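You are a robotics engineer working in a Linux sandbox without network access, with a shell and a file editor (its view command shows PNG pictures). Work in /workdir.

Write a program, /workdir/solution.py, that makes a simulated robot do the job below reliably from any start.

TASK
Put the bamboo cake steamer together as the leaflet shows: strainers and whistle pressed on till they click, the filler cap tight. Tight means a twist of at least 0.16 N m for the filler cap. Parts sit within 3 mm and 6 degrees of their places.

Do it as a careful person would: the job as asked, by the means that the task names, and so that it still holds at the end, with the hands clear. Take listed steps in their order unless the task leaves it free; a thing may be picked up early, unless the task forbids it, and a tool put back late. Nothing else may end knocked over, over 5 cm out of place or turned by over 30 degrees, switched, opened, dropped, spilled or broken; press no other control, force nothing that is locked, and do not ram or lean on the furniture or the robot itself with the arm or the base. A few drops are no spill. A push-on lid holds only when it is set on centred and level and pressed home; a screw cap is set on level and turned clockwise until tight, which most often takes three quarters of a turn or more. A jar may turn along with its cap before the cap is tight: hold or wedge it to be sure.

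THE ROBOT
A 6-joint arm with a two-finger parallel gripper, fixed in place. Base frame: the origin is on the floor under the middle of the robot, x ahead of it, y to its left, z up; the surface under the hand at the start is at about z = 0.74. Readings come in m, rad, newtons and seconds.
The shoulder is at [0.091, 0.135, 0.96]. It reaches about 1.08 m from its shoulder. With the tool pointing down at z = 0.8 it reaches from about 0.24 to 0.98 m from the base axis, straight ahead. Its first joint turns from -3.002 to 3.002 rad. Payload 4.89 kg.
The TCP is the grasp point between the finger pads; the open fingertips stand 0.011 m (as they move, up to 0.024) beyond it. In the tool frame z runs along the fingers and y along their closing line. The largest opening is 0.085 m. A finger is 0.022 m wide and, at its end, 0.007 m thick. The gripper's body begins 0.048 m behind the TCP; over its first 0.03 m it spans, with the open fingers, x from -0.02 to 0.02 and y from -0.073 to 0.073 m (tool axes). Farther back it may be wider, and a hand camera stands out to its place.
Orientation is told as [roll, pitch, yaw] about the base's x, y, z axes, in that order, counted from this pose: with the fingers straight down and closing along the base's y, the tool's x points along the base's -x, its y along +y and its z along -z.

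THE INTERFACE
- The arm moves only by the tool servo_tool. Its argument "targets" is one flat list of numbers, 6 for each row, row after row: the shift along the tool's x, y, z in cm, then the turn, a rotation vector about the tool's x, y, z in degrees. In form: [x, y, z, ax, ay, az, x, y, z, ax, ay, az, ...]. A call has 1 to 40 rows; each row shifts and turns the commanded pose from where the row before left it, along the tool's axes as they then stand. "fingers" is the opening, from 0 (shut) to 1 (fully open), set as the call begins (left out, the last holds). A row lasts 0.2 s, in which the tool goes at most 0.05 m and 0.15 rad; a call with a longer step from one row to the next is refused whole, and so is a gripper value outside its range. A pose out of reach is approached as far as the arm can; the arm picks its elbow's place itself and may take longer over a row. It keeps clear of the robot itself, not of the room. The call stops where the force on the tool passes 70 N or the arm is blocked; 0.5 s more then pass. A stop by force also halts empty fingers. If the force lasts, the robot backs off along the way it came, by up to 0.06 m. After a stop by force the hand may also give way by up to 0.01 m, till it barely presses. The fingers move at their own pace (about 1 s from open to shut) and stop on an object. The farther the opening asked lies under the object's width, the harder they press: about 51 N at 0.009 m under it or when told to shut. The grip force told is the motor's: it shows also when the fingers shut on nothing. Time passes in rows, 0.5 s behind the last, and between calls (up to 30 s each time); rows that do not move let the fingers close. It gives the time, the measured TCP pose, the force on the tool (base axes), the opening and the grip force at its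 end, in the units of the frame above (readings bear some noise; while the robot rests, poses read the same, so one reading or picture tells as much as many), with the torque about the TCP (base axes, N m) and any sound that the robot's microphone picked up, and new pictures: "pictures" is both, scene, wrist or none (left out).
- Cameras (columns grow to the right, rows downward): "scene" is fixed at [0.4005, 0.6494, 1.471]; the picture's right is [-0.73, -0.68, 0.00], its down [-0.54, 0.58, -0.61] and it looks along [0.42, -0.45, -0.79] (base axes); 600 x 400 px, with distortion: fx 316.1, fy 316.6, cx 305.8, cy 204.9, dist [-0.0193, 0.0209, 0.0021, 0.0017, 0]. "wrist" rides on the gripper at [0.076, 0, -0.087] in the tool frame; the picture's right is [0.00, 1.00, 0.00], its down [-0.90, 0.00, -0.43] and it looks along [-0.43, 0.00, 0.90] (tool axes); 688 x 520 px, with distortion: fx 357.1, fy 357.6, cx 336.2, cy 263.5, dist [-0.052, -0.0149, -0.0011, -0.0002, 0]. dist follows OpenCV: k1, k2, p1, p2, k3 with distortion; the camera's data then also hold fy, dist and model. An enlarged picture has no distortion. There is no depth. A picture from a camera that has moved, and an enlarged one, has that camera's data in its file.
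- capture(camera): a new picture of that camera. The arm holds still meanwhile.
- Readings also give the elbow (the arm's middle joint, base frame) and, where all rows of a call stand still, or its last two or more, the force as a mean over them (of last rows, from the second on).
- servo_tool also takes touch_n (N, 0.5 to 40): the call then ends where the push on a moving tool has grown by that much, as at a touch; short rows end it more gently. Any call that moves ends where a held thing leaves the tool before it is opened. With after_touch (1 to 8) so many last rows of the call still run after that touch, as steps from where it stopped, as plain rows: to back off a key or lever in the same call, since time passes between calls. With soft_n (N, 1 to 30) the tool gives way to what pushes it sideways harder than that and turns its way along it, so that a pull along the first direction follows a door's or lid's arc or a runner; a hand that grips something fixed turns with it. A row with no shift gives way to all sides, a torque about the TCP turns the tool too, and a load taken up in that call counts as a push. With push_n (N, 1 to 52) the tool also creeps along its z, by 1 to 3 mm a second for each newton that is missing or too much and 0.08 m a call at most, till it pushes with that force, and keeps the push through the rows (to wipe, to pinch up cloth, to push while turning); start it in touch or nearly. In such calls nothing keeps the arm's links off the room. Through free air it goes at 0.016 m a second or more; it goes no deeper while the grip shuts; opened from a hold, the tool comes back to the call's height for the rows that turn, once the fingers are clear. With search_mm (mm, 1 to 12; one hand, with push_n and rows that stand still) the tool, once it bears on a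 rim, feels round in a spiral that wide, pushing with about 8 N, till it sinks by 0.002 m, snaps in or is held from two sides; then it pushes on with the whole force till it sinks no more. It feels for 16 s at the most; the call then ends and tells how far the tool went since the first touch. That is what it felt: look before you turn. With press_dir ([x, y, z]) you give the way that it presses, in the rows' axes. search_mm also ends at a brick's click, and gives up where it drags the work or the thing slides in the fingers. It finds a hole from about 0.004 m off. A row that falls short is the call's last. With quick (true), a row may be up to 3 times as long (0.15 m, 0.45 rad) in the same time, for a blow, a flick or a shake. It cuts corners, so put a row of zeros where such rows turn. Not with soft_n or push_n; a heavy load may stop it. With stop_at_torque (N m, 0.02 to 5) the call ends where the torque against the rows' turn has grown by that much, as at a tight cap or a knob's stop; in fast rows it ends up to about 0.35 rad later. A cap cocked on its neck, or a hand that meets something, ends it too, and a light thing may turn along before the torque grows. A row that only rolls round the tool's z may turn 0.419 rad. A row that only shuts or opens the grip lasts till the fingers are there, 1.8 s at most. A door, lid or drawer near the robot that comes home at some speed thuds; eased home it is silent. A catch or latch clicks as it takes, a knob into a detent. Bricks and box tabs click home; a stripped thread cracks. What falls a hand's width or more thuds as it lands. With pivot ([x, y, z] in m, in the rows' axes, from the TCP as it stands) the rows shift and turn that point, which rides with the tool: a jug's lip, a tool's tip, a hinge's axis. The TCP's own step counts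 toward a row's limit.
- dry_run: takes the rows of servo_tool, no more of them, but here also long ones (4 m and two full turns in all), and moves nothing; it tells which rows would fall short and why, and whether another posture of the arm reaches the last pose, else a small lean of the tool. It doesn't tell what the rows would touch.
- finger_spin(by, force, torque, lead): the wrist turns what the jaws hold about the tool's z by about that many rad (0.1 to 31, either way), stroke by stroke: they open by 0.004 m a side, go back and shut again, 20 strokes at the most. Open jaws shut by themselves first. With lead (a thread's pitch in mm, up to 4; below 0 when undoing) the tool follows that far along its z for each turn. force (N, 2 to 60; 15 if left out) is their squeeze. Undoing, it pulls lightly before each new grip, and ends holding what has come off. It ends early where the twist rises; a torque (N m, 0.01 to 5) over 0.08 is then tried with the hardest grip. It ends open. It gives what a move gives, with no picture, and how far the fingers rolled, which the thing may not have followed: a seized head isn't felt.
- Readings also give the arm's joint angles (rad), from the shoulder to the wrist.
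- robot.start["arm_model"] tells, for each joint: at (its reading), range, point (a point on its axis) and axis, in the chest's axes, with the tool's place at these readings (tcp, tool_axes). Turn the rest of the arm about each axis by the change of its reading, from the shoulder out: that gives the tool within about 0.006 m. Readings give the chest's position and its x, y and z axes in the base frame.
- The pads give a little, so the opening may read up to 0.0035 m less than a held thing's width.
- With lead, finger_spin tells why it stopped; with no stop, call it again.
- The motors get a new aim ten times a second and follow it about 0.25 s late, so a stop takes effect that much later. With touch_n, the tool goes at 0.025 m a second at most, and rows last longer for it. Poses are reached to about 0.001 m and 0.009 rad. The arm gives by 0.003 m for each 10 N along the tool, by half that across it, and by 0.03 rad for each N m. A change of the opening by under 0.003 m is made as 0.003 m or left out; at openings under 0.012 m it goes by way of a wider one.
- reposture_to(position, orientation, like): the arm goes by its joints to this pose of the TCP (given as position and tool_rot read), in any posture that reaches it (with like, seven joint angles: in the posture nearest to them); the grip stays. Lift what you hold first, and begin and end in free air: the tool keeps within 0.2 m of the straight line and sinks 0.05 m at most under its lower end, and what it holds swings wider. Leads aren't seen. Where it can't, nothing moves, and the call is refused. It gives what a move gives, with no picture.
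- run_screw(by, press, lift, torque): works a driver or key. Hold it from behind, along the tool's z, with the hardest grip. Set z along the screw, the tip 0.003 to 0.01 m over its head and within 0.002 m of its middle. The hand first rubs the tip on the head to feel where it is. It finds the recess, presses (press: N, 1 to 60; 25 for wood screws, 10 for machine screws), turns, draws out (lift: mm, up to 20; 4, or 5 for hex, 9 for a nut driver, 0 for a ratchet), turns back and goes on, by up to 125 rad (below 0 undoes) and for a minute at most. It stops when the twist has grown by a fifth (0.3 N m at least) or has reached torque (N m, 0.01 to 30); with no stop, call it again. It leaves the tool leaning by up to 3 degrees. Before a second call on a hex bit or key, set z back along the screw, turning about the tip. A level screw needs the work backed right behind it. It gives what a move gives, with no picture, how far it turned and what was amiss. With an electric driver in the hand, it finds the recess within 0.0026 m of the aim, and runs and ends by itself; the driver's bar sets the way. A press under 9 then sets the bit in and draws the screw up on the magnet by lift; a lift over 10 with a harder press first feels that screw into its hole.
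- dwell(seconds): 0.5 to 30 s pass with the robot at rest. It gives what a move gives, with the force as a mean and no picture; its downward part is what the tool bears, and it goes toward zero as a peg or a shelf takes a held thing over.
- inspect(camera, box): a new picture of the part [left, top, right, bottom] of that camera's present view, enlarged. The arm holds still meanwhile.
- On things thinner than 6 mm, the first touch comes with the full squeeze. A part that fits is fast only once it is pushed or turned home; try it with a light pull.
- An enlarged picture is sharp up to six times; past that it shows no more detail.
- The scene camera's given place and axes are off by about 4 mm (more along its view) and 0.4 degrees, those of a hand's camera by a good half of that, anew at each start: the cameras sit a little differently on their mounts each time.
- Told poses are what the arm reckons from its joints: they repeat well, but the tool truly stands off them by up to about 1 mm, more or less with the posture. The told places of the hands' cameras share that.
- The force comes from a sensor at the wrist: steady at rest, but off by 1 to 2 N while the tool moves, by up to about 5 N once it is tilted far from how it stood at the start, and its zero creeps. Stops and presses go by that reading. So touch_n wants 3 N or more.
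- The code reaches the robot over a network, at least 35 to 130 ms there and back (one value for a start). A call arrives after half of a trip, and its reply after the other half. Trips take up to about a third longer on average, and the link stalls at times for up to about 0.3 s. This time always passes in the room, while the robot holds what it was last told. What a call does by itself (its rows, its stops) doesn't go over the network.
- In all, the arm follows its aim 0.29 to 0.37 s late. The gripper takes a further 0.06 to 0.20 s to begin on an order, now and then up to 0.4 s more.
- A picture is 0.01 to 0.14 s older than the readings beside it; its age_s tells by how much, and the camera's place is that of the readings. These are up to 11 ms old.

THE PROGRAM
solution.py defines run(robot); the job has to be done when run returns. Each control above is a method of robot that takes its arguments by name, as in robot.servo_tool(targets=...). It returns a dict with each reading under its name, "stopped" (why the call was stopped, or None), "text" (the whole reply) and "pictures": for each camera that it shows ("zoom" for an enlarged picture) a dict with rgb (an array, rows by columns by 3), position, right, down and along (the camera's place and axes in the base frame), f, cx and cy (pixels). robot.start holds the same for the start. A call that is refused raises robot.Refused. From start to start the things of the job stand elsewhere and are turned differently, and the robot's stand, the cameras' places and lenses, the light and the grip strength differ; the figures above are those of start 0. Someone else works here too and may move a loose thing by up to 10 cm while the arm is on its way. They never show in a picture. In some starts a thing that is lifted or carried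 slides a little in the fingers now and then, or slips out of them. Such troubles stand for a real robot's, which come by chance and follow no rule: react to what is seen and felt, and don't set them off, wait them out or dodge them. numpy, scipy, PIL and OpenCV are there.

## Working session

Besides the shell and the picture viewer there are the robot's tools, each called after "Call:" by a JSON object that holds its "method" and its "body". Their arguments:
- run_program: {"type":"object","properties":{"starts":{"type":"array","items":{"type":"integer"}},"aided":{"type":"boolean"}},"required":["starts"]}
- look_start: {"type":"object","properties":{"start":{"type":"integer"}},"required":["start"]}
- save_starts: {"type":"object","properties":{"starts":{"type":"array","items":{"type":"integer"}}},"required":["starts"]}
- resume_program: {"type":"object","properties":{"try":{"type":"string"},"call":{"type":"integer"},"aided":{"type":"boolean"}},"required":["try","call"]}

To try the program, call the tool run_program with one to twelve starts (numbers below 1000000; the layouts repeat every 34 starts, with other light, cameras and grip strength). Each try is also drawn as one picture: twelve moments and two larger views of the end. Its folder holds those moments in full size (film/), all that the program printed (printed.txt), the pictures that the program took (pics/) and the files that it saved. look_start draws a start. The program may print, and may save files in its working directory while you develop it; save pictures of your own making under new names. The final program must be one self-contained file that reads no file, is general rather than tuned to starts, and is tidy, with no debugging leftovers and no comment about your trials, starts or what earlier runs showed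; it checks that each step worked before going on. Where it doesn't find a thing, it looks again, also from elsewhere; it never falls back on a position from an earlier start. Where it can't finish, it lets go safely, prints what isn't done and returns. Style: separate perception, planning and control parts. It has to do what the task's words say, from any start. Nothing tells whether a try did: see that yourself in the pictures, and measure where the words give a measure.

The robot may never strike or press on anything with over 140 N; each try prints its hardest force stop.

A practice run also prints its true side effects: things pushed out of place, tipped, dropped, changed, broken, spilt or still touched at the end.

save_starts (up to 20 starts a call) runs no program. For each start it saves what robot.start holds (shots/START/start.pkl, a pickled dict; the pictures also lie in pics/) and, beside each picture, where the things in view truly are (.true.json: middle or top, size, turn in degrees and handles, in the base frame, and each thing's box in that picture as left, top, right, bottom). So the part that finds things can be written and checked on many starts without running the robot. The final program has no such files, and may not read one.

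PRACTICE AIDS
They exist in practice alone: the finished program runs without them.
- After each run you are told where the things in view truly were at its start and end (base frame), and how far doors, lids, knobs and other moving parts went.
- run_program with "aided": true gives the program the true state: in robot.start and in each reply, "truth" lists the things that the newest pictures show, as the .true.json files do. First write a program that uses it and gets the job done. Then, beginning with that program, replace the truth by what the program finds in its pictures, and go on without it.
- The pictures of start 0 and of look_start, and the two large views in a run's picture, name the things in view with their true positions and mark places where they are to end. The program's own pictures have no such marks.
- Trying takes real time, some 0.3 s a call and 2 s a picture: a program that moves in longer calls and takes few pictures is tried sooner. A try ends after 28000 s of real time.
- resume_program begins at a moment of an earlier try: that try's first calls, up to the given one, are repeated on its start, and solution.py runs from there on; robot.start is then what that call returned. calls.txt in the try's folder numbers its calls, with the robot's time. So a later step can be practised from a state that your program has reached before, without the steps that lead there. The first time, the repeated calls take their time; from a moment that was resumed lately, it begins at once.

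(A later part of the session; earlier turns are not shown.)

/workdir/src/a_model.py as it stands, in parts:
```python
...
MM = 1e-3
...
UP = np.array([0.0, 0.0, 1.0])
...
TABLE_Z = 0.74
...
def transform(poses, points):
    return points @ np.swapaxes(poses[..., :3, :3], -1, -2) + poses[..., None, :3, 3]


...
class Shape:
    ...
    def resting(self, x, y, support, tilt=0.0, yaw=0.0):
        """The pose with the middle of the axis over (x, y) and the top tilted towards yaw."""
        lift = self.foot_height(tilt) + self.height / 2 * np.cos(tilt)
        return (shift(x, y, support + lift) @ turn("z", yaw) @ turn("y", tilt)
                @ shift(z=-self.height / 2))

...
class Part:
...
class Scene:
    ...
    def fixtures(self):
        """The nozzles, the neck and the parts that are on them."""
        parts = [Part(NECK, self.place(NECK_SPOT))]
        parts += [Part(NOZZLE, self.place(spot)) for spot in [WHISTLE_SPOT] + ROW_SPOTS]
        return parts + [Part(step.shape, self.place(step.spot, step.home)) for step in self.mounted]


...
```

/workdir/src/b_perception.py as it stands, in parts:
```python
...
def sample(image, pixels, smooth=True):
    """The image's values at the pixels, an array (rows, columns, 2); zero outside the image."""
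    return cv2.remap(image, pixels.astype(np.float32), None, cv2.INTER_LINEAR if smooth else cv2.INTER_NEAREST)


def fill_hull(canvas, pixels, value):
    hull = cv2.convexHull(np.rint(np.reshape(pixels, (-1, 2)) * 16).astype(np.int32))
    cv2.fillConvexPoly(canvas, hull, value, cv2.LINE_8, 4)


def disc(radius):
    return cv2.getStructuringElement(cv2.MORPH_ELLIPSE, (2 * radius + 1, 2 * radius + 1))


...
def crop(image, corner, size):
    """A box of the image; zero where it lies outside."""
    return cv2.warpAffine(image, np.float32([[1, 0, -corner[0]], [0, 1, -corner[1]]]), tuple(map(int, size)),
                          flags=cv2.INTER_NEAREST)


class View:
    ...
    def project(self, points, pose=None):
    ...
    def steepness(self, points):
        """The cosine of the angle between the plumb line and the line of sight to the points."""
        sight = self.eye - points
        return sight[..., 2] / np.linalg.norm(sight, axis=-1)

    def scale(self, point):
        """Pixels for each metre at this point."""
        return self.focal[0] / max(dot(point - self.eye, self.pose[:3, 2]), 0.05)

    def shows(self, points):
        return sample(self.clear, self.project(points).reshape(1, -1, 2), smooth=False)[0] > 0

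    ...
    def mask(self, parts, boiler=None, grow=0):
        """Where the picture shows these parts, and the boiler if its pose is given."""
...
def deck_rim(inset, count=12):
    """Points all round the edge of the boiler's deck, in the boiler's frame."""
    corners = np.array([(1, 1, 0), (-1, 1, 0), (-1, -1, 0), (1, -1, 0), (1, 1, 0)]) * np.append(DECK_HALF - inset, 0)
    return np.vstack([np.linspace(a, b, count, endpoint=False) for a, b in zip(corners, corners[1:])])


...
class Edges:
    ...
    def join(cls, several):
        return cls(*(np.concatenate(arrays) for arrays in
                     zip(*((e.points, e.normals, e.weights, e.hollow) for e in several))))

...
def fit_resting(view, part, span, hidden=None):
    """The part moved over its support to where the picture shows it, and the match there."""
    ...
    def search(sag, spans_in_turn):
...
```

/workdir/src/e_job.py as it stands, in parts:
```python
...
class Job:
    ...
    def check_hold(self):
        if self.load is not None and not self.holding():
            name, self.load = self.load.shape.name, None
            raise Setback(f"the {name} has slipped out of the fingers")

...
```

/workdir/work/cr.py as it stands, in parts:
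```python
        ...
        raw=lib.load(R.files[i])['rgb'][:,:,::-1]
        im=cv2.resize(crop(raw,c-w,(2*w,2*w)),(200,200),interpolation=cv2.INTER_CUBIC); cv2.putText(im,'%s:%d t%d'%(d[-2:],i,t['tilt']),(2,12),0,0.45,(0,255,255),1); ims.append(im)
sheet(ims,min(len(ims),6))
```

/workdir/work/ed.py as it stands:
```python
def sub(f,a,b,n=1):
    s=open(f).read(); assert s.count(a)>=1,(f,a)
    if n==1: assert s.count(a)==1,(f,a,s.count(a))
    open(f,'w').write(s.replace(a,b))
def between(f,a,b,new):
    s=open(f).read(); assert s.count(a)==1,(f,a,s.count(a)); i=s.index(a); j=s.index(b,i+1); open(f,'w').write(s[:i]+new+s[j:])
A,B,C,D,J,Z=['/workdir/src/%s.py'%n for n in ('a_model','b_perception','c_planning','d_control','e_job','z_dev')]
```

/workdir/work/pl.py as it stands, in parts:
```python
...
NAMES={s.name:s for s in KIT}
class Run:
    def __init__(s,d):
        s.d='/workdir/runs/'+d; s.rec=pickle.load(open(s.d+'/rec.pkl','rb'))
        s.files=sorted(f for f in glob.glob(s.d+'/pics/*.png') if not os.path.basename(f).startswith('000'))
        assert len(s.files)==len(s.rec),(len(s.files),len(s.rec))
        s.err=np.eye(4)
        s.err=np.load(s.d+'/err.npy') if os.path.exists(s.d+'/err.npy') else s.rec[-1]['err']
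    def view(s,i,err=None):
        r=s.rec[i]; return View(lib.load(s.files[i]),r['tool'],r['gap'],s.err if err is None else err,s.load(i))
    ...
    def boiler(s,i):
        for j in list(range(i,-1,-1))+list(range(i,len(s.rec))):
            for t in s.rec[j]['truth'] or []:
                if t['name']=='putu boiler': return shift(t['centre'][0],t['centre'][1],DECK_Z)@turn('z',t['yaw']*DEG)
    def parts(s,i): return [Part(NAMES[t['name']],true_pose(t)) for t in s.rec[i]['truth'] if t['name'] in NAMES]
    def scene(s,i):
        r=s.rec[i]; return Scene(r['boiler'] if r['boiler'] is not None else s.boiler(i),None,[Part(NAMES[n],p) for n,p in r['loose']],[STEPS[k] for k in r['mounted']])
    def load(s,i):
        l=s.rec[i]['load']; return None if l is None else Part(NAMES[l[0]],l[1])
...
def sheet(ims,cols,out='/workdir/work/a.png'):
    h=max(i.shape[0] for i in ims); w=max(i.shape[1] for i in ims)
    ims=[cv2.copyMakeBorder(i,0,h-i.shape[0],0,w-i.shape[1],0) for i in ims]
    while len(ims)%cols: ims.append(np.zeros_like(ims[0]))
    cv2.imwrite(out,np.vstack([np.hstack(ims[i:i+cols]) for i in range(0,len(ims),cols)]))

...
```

View /workdir/work/a.png

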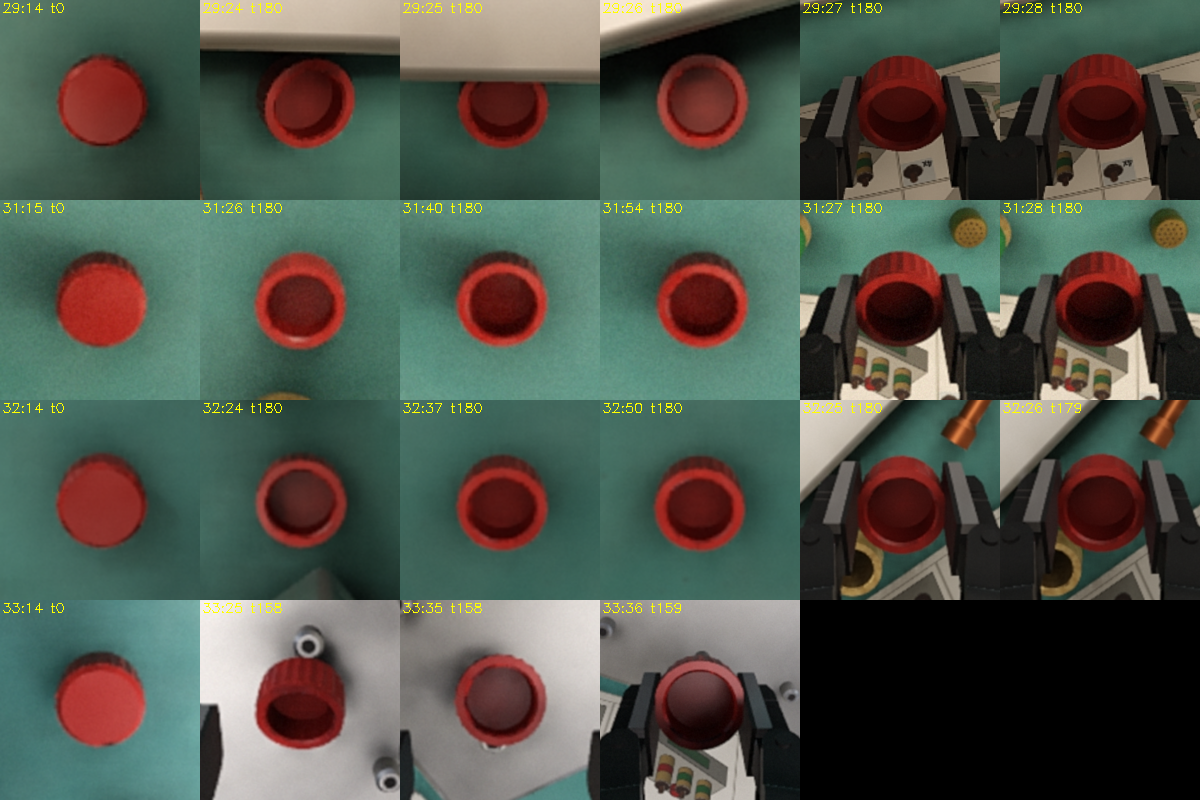

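```bash
cd /workdir; python3 work/sm.py 014_start26 014_start27 014_start28 014_start30 | cut -c1-175 | sed 's/brass //g; s/bamboo //g; s/SEEN //; s/has slipped out of the fingers/SLIP/' | grep -v 'Not done'
```

```text
014_start26 t 2530 done 12 err 1.2/2.1 searches 1 
    59 DROP filler cap [ 0.5498 -0.1432  0.8983] 
    216 DROP steam whistle [ 0.7153 -0.3584  0.9202] over deck
    420 DROP strainer 4 [ 0.565  -0.2973  0.9117] 
    465 SCENE ['strainer [ 0.538 -0.287] t0 e4.8 WRONG(strainer t90)']
    479 strainer 4: the strainer can no longer be gripped
    532 DROP strainer 4 [ 0.5714 -0.3583  0.9087] 
    671 travel<look_at<slide_on HEARD thud 
    673 DROP short tube 2 [ 0.468  -0.5313  0.917 ] 
    776 DROP tall tube 4 [ 0.6881 -0.0528  1.003 ] 
    933 DROP tube lid 3 [ 0.6829 -0.309   0.9761] over deck
    963 SCENE 9 missing ['tube lid']
    982 SCENE 15 missing ['tube lid']
    997 DROP tube lid 3 [ 0.5889 -0.0293  0.9741] 
    1036 SCENE 10 missing ['tube lid']
    1053 SCENE 16 missing ['tube lid']
    1061 tube lid 3: no tube lid is in sight
    1090 SCENE 9 missing ['tube lid']
    1107 SCENE 15 missing ['tube lid']
    1115 tube lid 3: there is no way to grip the tube lid
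    1152 SCENE 10 missing ['tube lid']
    1167 SCENE 16 missing ['tube lid']
    1167 SCENE ['tube lid [0.286 0.002] t0 e10.4 WRONG(tube lid t127)']
    1173 tube lid 3: there is no way to grip the tube lid
    1204 SCENE 9 missing ['tube lid']
    1223 SCENE 15 missing ['tube lid']
    1223 SCENE ['tube lid [0.287 0.   ] t0 e8.6 WRONG(tube lid t127)']
    1229 tube lid 3: there is no way to grip the tube lid
    1264 SCENE 10 missing ['tube lid']
    1279 SCENE 16 missing ['tube lid']
    1279 SCENE ['tube lid [0.287 0.003] t0 e10.8 WRONG(tube lid t127)']
    1285 tube lid 3: there is no way to grip the tube lid
014_start27 t 1924 done 5 err 0.9/1.2 searches 0 
    57 DROP filler cap [0.6847 0.3663 0.9158] over deck
    174 steam whistle: the steam whistle SLIP
    217 steam whistle: the steam whistle SLIP
    278 travel<look_at<slide_on HEARD thud 
    279 steam whistle: the steam whistle SLIP
    349 strainer 1: the fingers did not close on the strainer
    447 strainer 2: the strainer SLIP
    496 DROP strainer 2 [0.7657 0.224  0.909 ] over deck
    580 strainer 3: the strainer SLIP
    654 strainer 4: the strainer SLIP
    712 DROP strainer 4 [0.7337 0.3889 0.9064] over deck
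    717 travel<go_high<sweep<survey HEARD thud, thud 
    744 SCENE 9 missing ['strainer']
    761 SCENE 15 missing ['strainer']
    768 strainer 4: no strainer is in sight
    801 SCENE 10 missing ['strainer']
    816 SCENE 16 missing ['strainer']
    825 strainer 4: no strainer is in sight
    858 SCENE 9 missing ['strainer']
    878 SCENE 15 missing ['strainer']
    887 strainer 4: no strainer is in sight
    921 SCENE 10 missing ['strainer']
    940 SCENE 16 missing ['strainer']
    947 strainer 4: no strainer is in sight
    981 SCENE 9 missing ['strainer']
    996 SCENE 15 missing ['strainer']
    1005 strainer 4: no strainer is in sight
014_start28 t 1970 done 14 err 0.8/1.4 searches 2 
    60 DROP filler cap [0.8128 0.4008 0.918 ] 
    257 DROP strainer 1 [0.6466 0.3501 0.915 ] over deck
    377 DROP strainer 3 [0.7223 0.2894 0.9134] over deck
    524 DROP short tube 2 [0.7946 0.5222 0.9476] 
    648 DROP tall tube 4 [0.6672 0.3386 1.0004] over deck
    765 DROP tube lid 2 [0.6793 0.3836 0.9716] over deck
    874 DROP tube lid 4 [0.5854 0.2622 1.0068] 
    923 tube lid 4: there is no way to grip the tube lid
014_start30 t 2048 done 14 err 1.0/1.7 searches 3 NOLEAFLET
    65 DROP filler cap [0.7934 0.417  0.9157] 
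    199 DROP steam whistle [ 0.6028 -0.1103  0.914 ] 
    292 DROP strainer 1 [0.6036 0.5514 0.902 ] 
    358 DROP strainer 1 [0.6243 0.4809 0.9039] 
    534 strainer 4: the strainer is never where it was
    655 DROP short tube 2 [0.7283 0.3736 0.9489] over deck
    693 SCENE ['short tube [0.61  0.381] t0 e0.9 WRONG(short tube t180)']
    705 ['SEEN short tube [0.61 0.38] t0 e1.3 WRONG(short tube t180)']
    738 DROP tall tube 3 [0.6845 0.2237 0.9717] over deck
    878 DROP tube lid 2 [0.6619 0.3909 0.9735] over deck
    988 DROP tube lid 4 [0.5833 0.2474 1.0019] 
```

```bash
cd /workdir/runs; for n in 174 217 279 447 580 654; do sed -n "$((n-5)),$((n-1))p" 014_start27/log.txt | grep -v 'settle\|PIC\|SEEN' | tail -3 | sed 's/  */ /g; s/ M \[[^]]*\]//; s/ F \[[^]]*\]//; s/stopped in//; s/<pick_up<fetch//' | cut -c1-120; echo; done; grep 'SLID' 014*/log.txt | cut -c1-150; sed -n 338,349p 014_start27/log.txt | grep -v settle | sed 's/  */ /g; s/ M \[[^]]*\]//' | cut -c1-150
```

```text
155 t365 slide 20 {'touch_n': 5} p [0.647 0.0359 0.7683] gap 0.0445 
156 t366 set_fingers 1 {'fingers': 0.0} p [0.647 0.0359 0.7683] gap 0.0239 
157 t368 slide 7 p [0.647 0.0358 0.8278] gap 0.0 STOP  row 5: the held thing left the tool; the commanded pose is now th

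193 t450 slide 20 {'touch_n': 5} p [ 0.5968 -0.0691 0.7693] gap 0.0445 
194 t452 set_fingers 1 {'fingers': 0.0} p [ 0.5968 -0.0691 0.7695] gap 0.0236 
195 t454 slide 7 p [ 0.5964 -0.0688 0.8486] gap 0.0 STOP  row 7: the held thing left the tool; the commanded pose is now

249 t589 set_fingers 1 {'fingers': 0.0} p [ 0.5622 -0.1795 0.7663] gap 0.0156 
250 t591 slide 7 p [ 0.5619 -0.1783 0.8575] gap 0.0156 
251 t594 travel<look_at<slide_on 33 p [ 0.6728 -0.0163 0.9058] gap 0.0 STOP  row 15: the held thing left the tool; the c

391 t890 slide 19 {'touch_n': 5} p [0.8734 0.1149 0.7685] gap 0.0496 
392 t891 set_fingers 1 {'fingers': 0.0} p [0.8734 0.1149 0.7687] gap 0.0296 
393 t892 slide 6 p [0.8735 0.1149 0.8442] gap 0.0 STOP  row 6: the held thing left the tool; the commanded pose is now t

501 t1121 slide 19 {'touch_n': 5} p [0.5698 0.0603 0.7699] gap 0.0503 
502 t1123 set_fingers 1 {'fingers': 0.0} p [0.5698 0.0603 0.77 ] gap 0.0296 
503 t1125 slide 6 p [0.5699 0.0607 0.8379] gap 0.0 STOP  row 5: the held thing left the tool; the commanded pose is now 

560 t1254 slide 19 {'touch_n': 5} p [0.7072 0.7019 0.7687] gap 0.05 
561 t1255 set_fingers 1 {'fingers': 0.0} p [0.7072 0.7018 0.7687] gap 0.0296 
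562 t1256 slide 6 p [0.7071 0.7019 0.8451] gap 0.0 STOP  row 6: the held thing left the tool; the commanded pose is now 

014_start29/log.txt:   HELD filler cap [0.76  0.548] t0 e3.0 WRONG(filler cap t180) match 0.64 SLID [-0.3  0.  -2.7] 0.7
014_start33/log.txt:   HELD filler cap [0.732 0.286] t6 e2.6 WRONG(filler cap t159) match 0.55 SLID [ 1.2  0.  -3.7] 6.0
 BOILER err [ 0. -0.7]
 INPLACE steam whistle True
===== DONE steam whistle [ 0.4 1.4 -0. ] tilt 0
304 t715 travel<approach<pick_up<fetch 10 {'fingers': 0.588} p [0.5914 0.5173 0.8558] F [0.3 0.2 0.8] gap 0.05 
305 PIC 68 find_again<approach<pick_up<fetch
 SEEN brass strainer [0.593 0.516] t0 e0.8; tube lid [0.557 0.401] t0 e0.7
306 t718 slide<pick_up<fetch 2 p [0.5924 0.5169 0.8559] F [0. 0.3 0.1] gap 0.05 
307 t723 slide<pick_up<fetch 19 {'touch_n': 5} p [0.5927 0.5169 0.7682] F [ 0.1 -0.1 0.6] gap 0.05 
308 t724 set_fingers<pick_up<fetch 1 {'fingers': 0.0} p [0.5927 0.5168 0.7682] F [0. 0. 0.9] gap 0.0 
309 t726 set_fingers<pick_up<fetch 1 {'fingers': 0.588} p [0.5927 0.5168 0.7682] F [0.1 0.1 0.5] gap 0.05 
310 t728 slide<pick_up<fetch 5 p [0.5927 0.517 0.856 ] F [-0.1 0.2 -0.2] gap 0.05 
!!!!! brass strainer 1: the fingers did not close on the brass strainer
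```

```bash
cd /workdir/work; cat > dr.py <<'E'
import re,glob,sys,pickle,numpy as np
for d in sorted(sum((glob.glob('/workdir/runs/%s*'%a) for a in sys.argv[1:]),[])):
    L=open(d+'/log.txt').read().split('\n'); rec=pickle.load(open(d+'/rec.pkl','rb')); out=[]
    for n,l in enumerate(L):
        m=re.match(r'!!!!! .*: the (.*) has slipped',l)
        if not m: continue
        pics=[int(x.split()[2]) for x in L[:n] if ' PIC ' in x]; k=pics[-1]; mine=any('DROP' in x for x in L[n-6:n])
        before=[t['centre'] for r in rec[:k+1] for t in r['truth'] or [] if t['name']==m[1]]
        p=[np.array(list(map(float,re.search(r'p \[(.*?)\]',x)[1].split()))) for x in L[n-6:n] if ' p [' in x][-1]
        new=[t for r in rec[k+1:k+10] for t in r['truth'] or [] if t['name']==m[1] and min(np.linalg.norm(np.array(t['centre'])-b) for b in before)>0.004]
        t=new[-1] if new else None
        out.append('%s%s '%('' if mine else '*',m[1].split()[-1][:5] if 'tube' not in m[1][-4:] else m[1][:5])+('?' if t is None else 't%d z%d d%d'%(t['tilt'],t['centre'][2]*1000-740,100*np.linalg.norm(t['centre'][:2]-p[:2]))))
    print(d[-2:],' | '.join(out))
E
python3 dr.py 014 012_start18 012_start19; python3 - <<'E'
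from pl import *
R=Run('014_start26'); n=len(R.rec)
ims=[]
for P in ([0.646,-0.257,0.82],[0.293,-0.006,0.754]):
    P=np.array(P); c=sorted([(-R.view(i).scale(P)*R.view(i).steepness(P),i) for i in range(n-16,n) if R.view(i).shows(P)[0]])[:3]
    for _,i in c:
        v=R.view(i); w=int(v.scale(P)*0.09); ims.append(cv2.resize(crop(lib.load(R.files[i])['rgb'][:,:,::-1],v.project(P)-w,(2*w,2*w)),(300,300),interpolation=cv2.INTER_CUBIC))
print([(t['centre'],t['tilt']) for r in R.rec[-3:] for t in r['truth'] if 'lid' in t['name']][:4])
sheet(ims,3)
E
```

```text
18 *whist t97 z11 d5
19 *tall  t90 z21 d6
26 cap t90 z17 d18 | whist t97 z77 d5 | strai t90 z15 d2 | strai t0 z76 d3 | short t90 z21 d16 | tall  t90 z21 d8 | lid t126 z80 d6 | lid t127 z14 d29
27 cap t0 z75 d3 | *whist t97 z11 d10 | *whist t97 z11 d0 | *whist t97 z11 d7 | *strai t0 z10 d1 | strai t0 z76 d1 | *strai t0 z10 d0 | *strai t0 z10 d1 | strai t90 z-725 d76
28 cap t90 z17 d41 | strai t0 z76 d2 | strai t0 z76 d2 | short t90 z21 d5 | tall  t90 z21 d31 | lid t0 z16 d25 | lid t0 z16 d9
29 cap t180 z10 d15
30 cap t0 z75 d3 | whist t97 z11 d22 | strai t90 z15 d9 | strai t0 z10 d23 | short t180 z28 d11 | tall  t90 z87 d3 | lid t0 z16 d11 | lid t0 z16 d7
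31 cap t180 z10 d9
32 cap t180 z10 d6
33 cap t158 z80 d4
[([0.621, -0.221, 0.869], 0), ([0.617, -0.15, 0.869], 0), ([0.646, -0.257, 0.82], 126), ([0.293, -0.006, 0.754], 127)]
```

View /workdir/work/a.png

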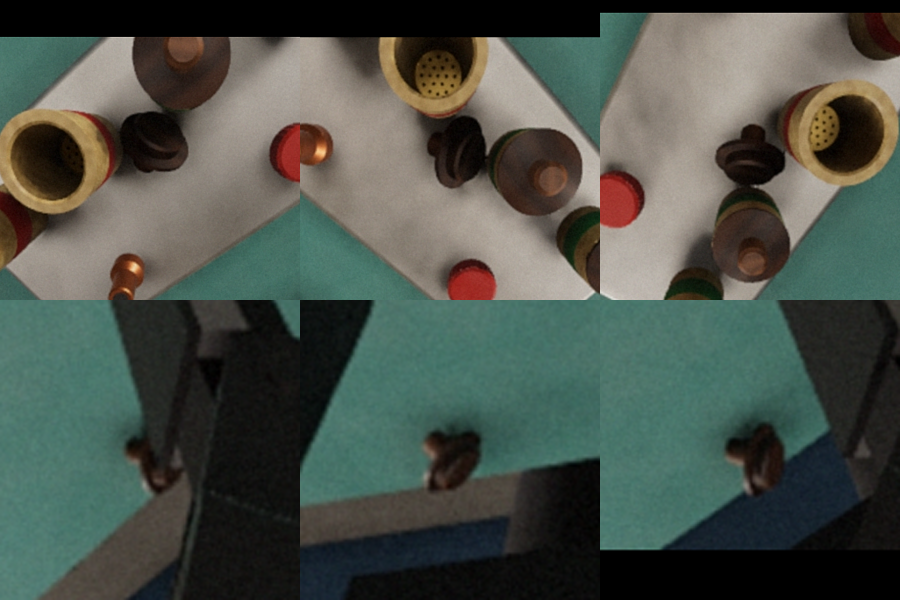

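```bash
cd /workdir/work; python3 - <<'E'
from pl import *
ims=[]
for d in ('014_start26','014_start30','014_start28'):
    R=Run(d); c=[]
    for i,r in enumerate(R.rec):
        for t in r['truth'] or []:
            if t['name'] in ('brass strainer','filler cap') and t['tilt']>20 and t['centre'][2]>0.7:
                v=R.view(i); P=np.array(t['centre'])
                if v.shows(P)[0] and v.scale(P)>1000: c.append((i,t['name'],t['tilt'],P,v))
    for i,n,tl,P,v in c[:8]:
        w=int(v.scale(P)*0.035); im=cv2.resize(crop(lib.load(R.files[i])['rgb'][:,:,::-1],v.project(P)-w,(2*w,2*w)),(170,170),interpolation=cv2.INTER_CUBIC); cv2.putText(im,'%s:%d t%d'%(d[-2:],i,tl),(2,12),0,0.45,(0,255,255),1); ims.append(im)
sheet(ims,7)
E
cd ../runs; sed -n 505,534p 014_start30/log.txt | grep 'SEEN\|PIC\|!!!\|travel<app' | grep -v settle| sed 's/  */ /g; s/ M \[[^]]*\]//; s/<approach<pick_up<fetch//' | cut -c1-150;  sed -n 466,479p 014_start26/log.txt | grep 'SEEN\|!!!' | cut -c1-150; sed -n 905,923p 014_start28/log.txt | grep 'SEEN\|!!!\|SCENE' | cut -c1-250
```

```text
443 t1002 travel 10 {'fingers': 0.588} p [0.4596 0.5207 0.855 ] F [4.1 0.3 4.1] gap 0.0505 
446 PIC 81 find_again
 SEEN brass strainer [0.462 0.499] t90 e2.7
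447 t1014 travel 40 {'fingers': 0.588} p [0.4618 0.4783 0.8672] F [-0.7 -2.1 2.3] gap 0.0505 
448 t1016 travel 5 {'fingers': 0.588} p [0.4618 0.4783 0.8543] F [-1.4 -2.4 2.7] gap 0.0505 
451 PIC 82 find_again
 SEEN brass strainer [0.462 0.501] t90 e1.2
452 t1028 travel 40 {'fingers': 0.588} p [0.4624 0.5209 0.8677] F [3.9 0.1 3.9] gap 0.0505 
453 t1030 travel 5 {'fingers': 0.588} p [0.4623 0.5207 0.8551] F [4.1 1. 4.7] gap 0.0505 
454 PIC 83 find_again
 SEEN brass strainer [0.462 0.499] t90 e2.5
455 t1039 travel 40 {'fingers': 0.588} p [0.4631 0.4796 0.8682] F [-0.2 -2.6 1.7] gap 0.0505 
456 t1041 travel 5 {'fingers': 0.588} p [0.4627 0.4795 0.8553] F [-1. -2. 2.2] gap 0.0505 
457 PIC 84 find_again
 SEEN brass strainer [0.462 0.501] t90 e1.0
!!!!! brass strainer 4: the brass strainer is never where it was
   SEEN brass strainer [ 0.54  -0.288] t90 e2.1; tube lid [ 0.524 -0.402] t0 e1.1
!!!!! brass strainer 4: the brass strainer can no longer be gripped
   SCENE 10 missing [] boiler [0.7147 0.2893] leaflet | tube lid [0.611 0.166] t0 e0.6
!!!!! tube lid 4: there is no way to grip the tube lid
```

View /workdir/work/a.png

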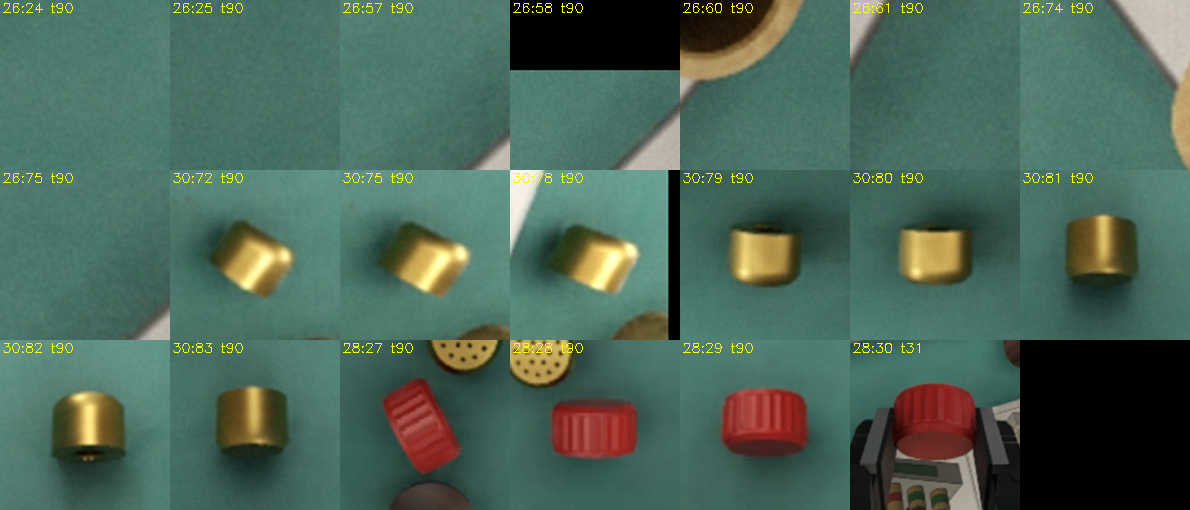

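```bash
cd /workdir/work; python3 - <<'E'
from ed import *
sub('pl.py',"if not os.path.basename(f).startswith('000'))","if not os.path.basename(f).startswith('000'))\n        s.files.sort(key=lambda f:int(os.path.basename(f).split('_')[0]))")
E
cat > t8.py <<'E'
from pl import *
def rings(view,part,radii):
    top=part.middle+UP*part.shape.height/2; a=np.linspace(0,2*np.pi,24,endpoint=False)
    P=top+np.asarray(radii)[:,None,None]*np.stack([np.cos(a),np.sin(a),0*a],-1)
    return sample(view.rgb,view.project(P)).sum(-1), view.shows(P.reshape(-1,3)).mean()
res={}
for d in sorted(sum((glob.glob('/workdir/runs/%s*'%a) for a in sys.argv[1:]),[])):
    R=Run(d.split('/')[-1])
    for i,r in enumerate(R.rec):
        if r['load'] or 'review' in r['where'] or (i>20 and 'sweep' in r['where'] and i%3): continue
        T=[t for t in r['truth'] or [] if t['name'] in ('filler cap','brass strainer') and (t['tilt']<3 or t['tilt']>177) and t['centre'][2]<0.78]
        v=R.view(i) if T else None
        for t in T:
            s=NAMES[t['name']]; p=Part(s,s.resting(*t['centre'][:2],TABLE_Z))
            if not v.shows(p.middle)[0] or v.steepness(p.middle)<0.6 or v.mask([],R.boiler(i),3)[tuple(np.int32(v.project(p.middle))[::-1])]: continue
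            p,m=fit_resting(v,p,4*MM); bore=s.radii[1]
            b,seen=rings(v,p,list(np.array([0.3,0.6,0.85])*bore)+[bore+2*MM])
            if seen<0.9: continue
            q=np.percentile(b,[50,75],axis=1)
            res.setdefault((t['name'],t['tilt']>90,v.scale(p.middle)>1200),[]).append((q[0,:3].min()/q[0,3],q[1,:3].min()/q[1,3],q[0,:3].max()/q[0,3]))
for k,x in sorted(res.items()): print(k,len(x),*[np.percentile(np.array(x)[:,j],[0,3,50,97,100]).round(2) for j in range(3)])
E
python3 t8.py 014_start29 014_start3 012_start1 012_start20; python3 - <<'E'
from pl import *
R=Run('014_start26'); n=len(R.rec); P=np.array([0.646,-0.257,0.82])
for i in range(n-7,n):
    v=R.view(i)
    if v.shows(P)[0]:
        deck=np.zeros_like(v.clear); fill_hull(deck,v.project(transform(R.boiler(i),deck_rim(7*MM))),1); sc=R.scene(i)
        lid=v.mask([p for p in R.parts(i) if np.linalg.norm(p.middle-P)<.01]); fx=v.mask(sc.fixtures(),grow=3)
        free=(deck>0)&~fx&(v.clear>0); g=v.rgb[...,1]; med=np.median(g[free])
        print(i,med,'deck',np.percentile(g[free&~(cv2.dilate(np.uint8(lid),disc(4))>0)]/med,[0.5,2,10]).round(2),'lid',np.percentile(g[lid&~fx]/med,[10,50,90]).round(2),v.tints[lid&~fx].mean(0))
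E
```

```text
('brass strainer', False, np.False_) 464 [0.89 0.94 0.99 1.03 1.06] [0.81 0.92 0.97 1.02 1.04] [0.94 0.97 1.01 1.05 1.08]
('brass strainer', False, np.True_) 66 [0.84 0.91 1.   1.1  1.17] [0.82 0.86 0.99 1.09 1.18] [0.9  0.99 1.07 1.29 1.44]
('filler cap', False, np.False_) 64 [0.88 0.92 1.05 1.21 1.25] [0.85 0.86 0.97 1.13 1.18] [0.89 0.93 1.05 1.23 1.27]
('filler cap', False, np.True_) 11 [1.02 1.03 1.1  1.22 1.24] [0.88 0.9  0.98 1.1  1.11] [1.04 1.04 1.11 1.24 1.26]
('filler cap', True, np.False_) 30 [0.31 0.33 0.64 0.84 0.86] [0.52 0.53 0.71 0.86 0.87] [0.6  0.61 0.72 0.93 0.96]
('filler cap', True, np.True_) 20 [0.34 0.34 0.48 0.61 0.64] [0.39 0.4  0.53 0.68 0.71] [0.39 0.41 0.56 0.77 0.82]
231 153.76862 deck [0.22 0.34 0.79] lid [0.03 0.07 0.24] [ 0.254  -0.1444]
232 150.5791 deck [0.23 0.36 0.83] lid [0.04 0.1  0.34] [ 0.2324 -0.153 ]
233 146.78021 deck [0.32 0.62 0.84] lid [0.04 0.09 0.33] [ 0.2311 -0.1532]
234 125.540504 deck [0.25 0.52 0.79] lid [0.04 0.08 0.32] [ 0.2319 -0.1473]
235 145.03506 deck [0.3  0.39 0.83] lid [0.04 0.09 0.34] [ 0.2128 -0.1465]
236 155.61456 deck [0.28 0.47 0.76] lid [0.04 0.09 0.31] [ 0.254  -0.1594]
237 144.71884 deck [0.45 0.64 0.82] lid [0.05 0.1  0.43] [ 0.247  -0.1649]
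```

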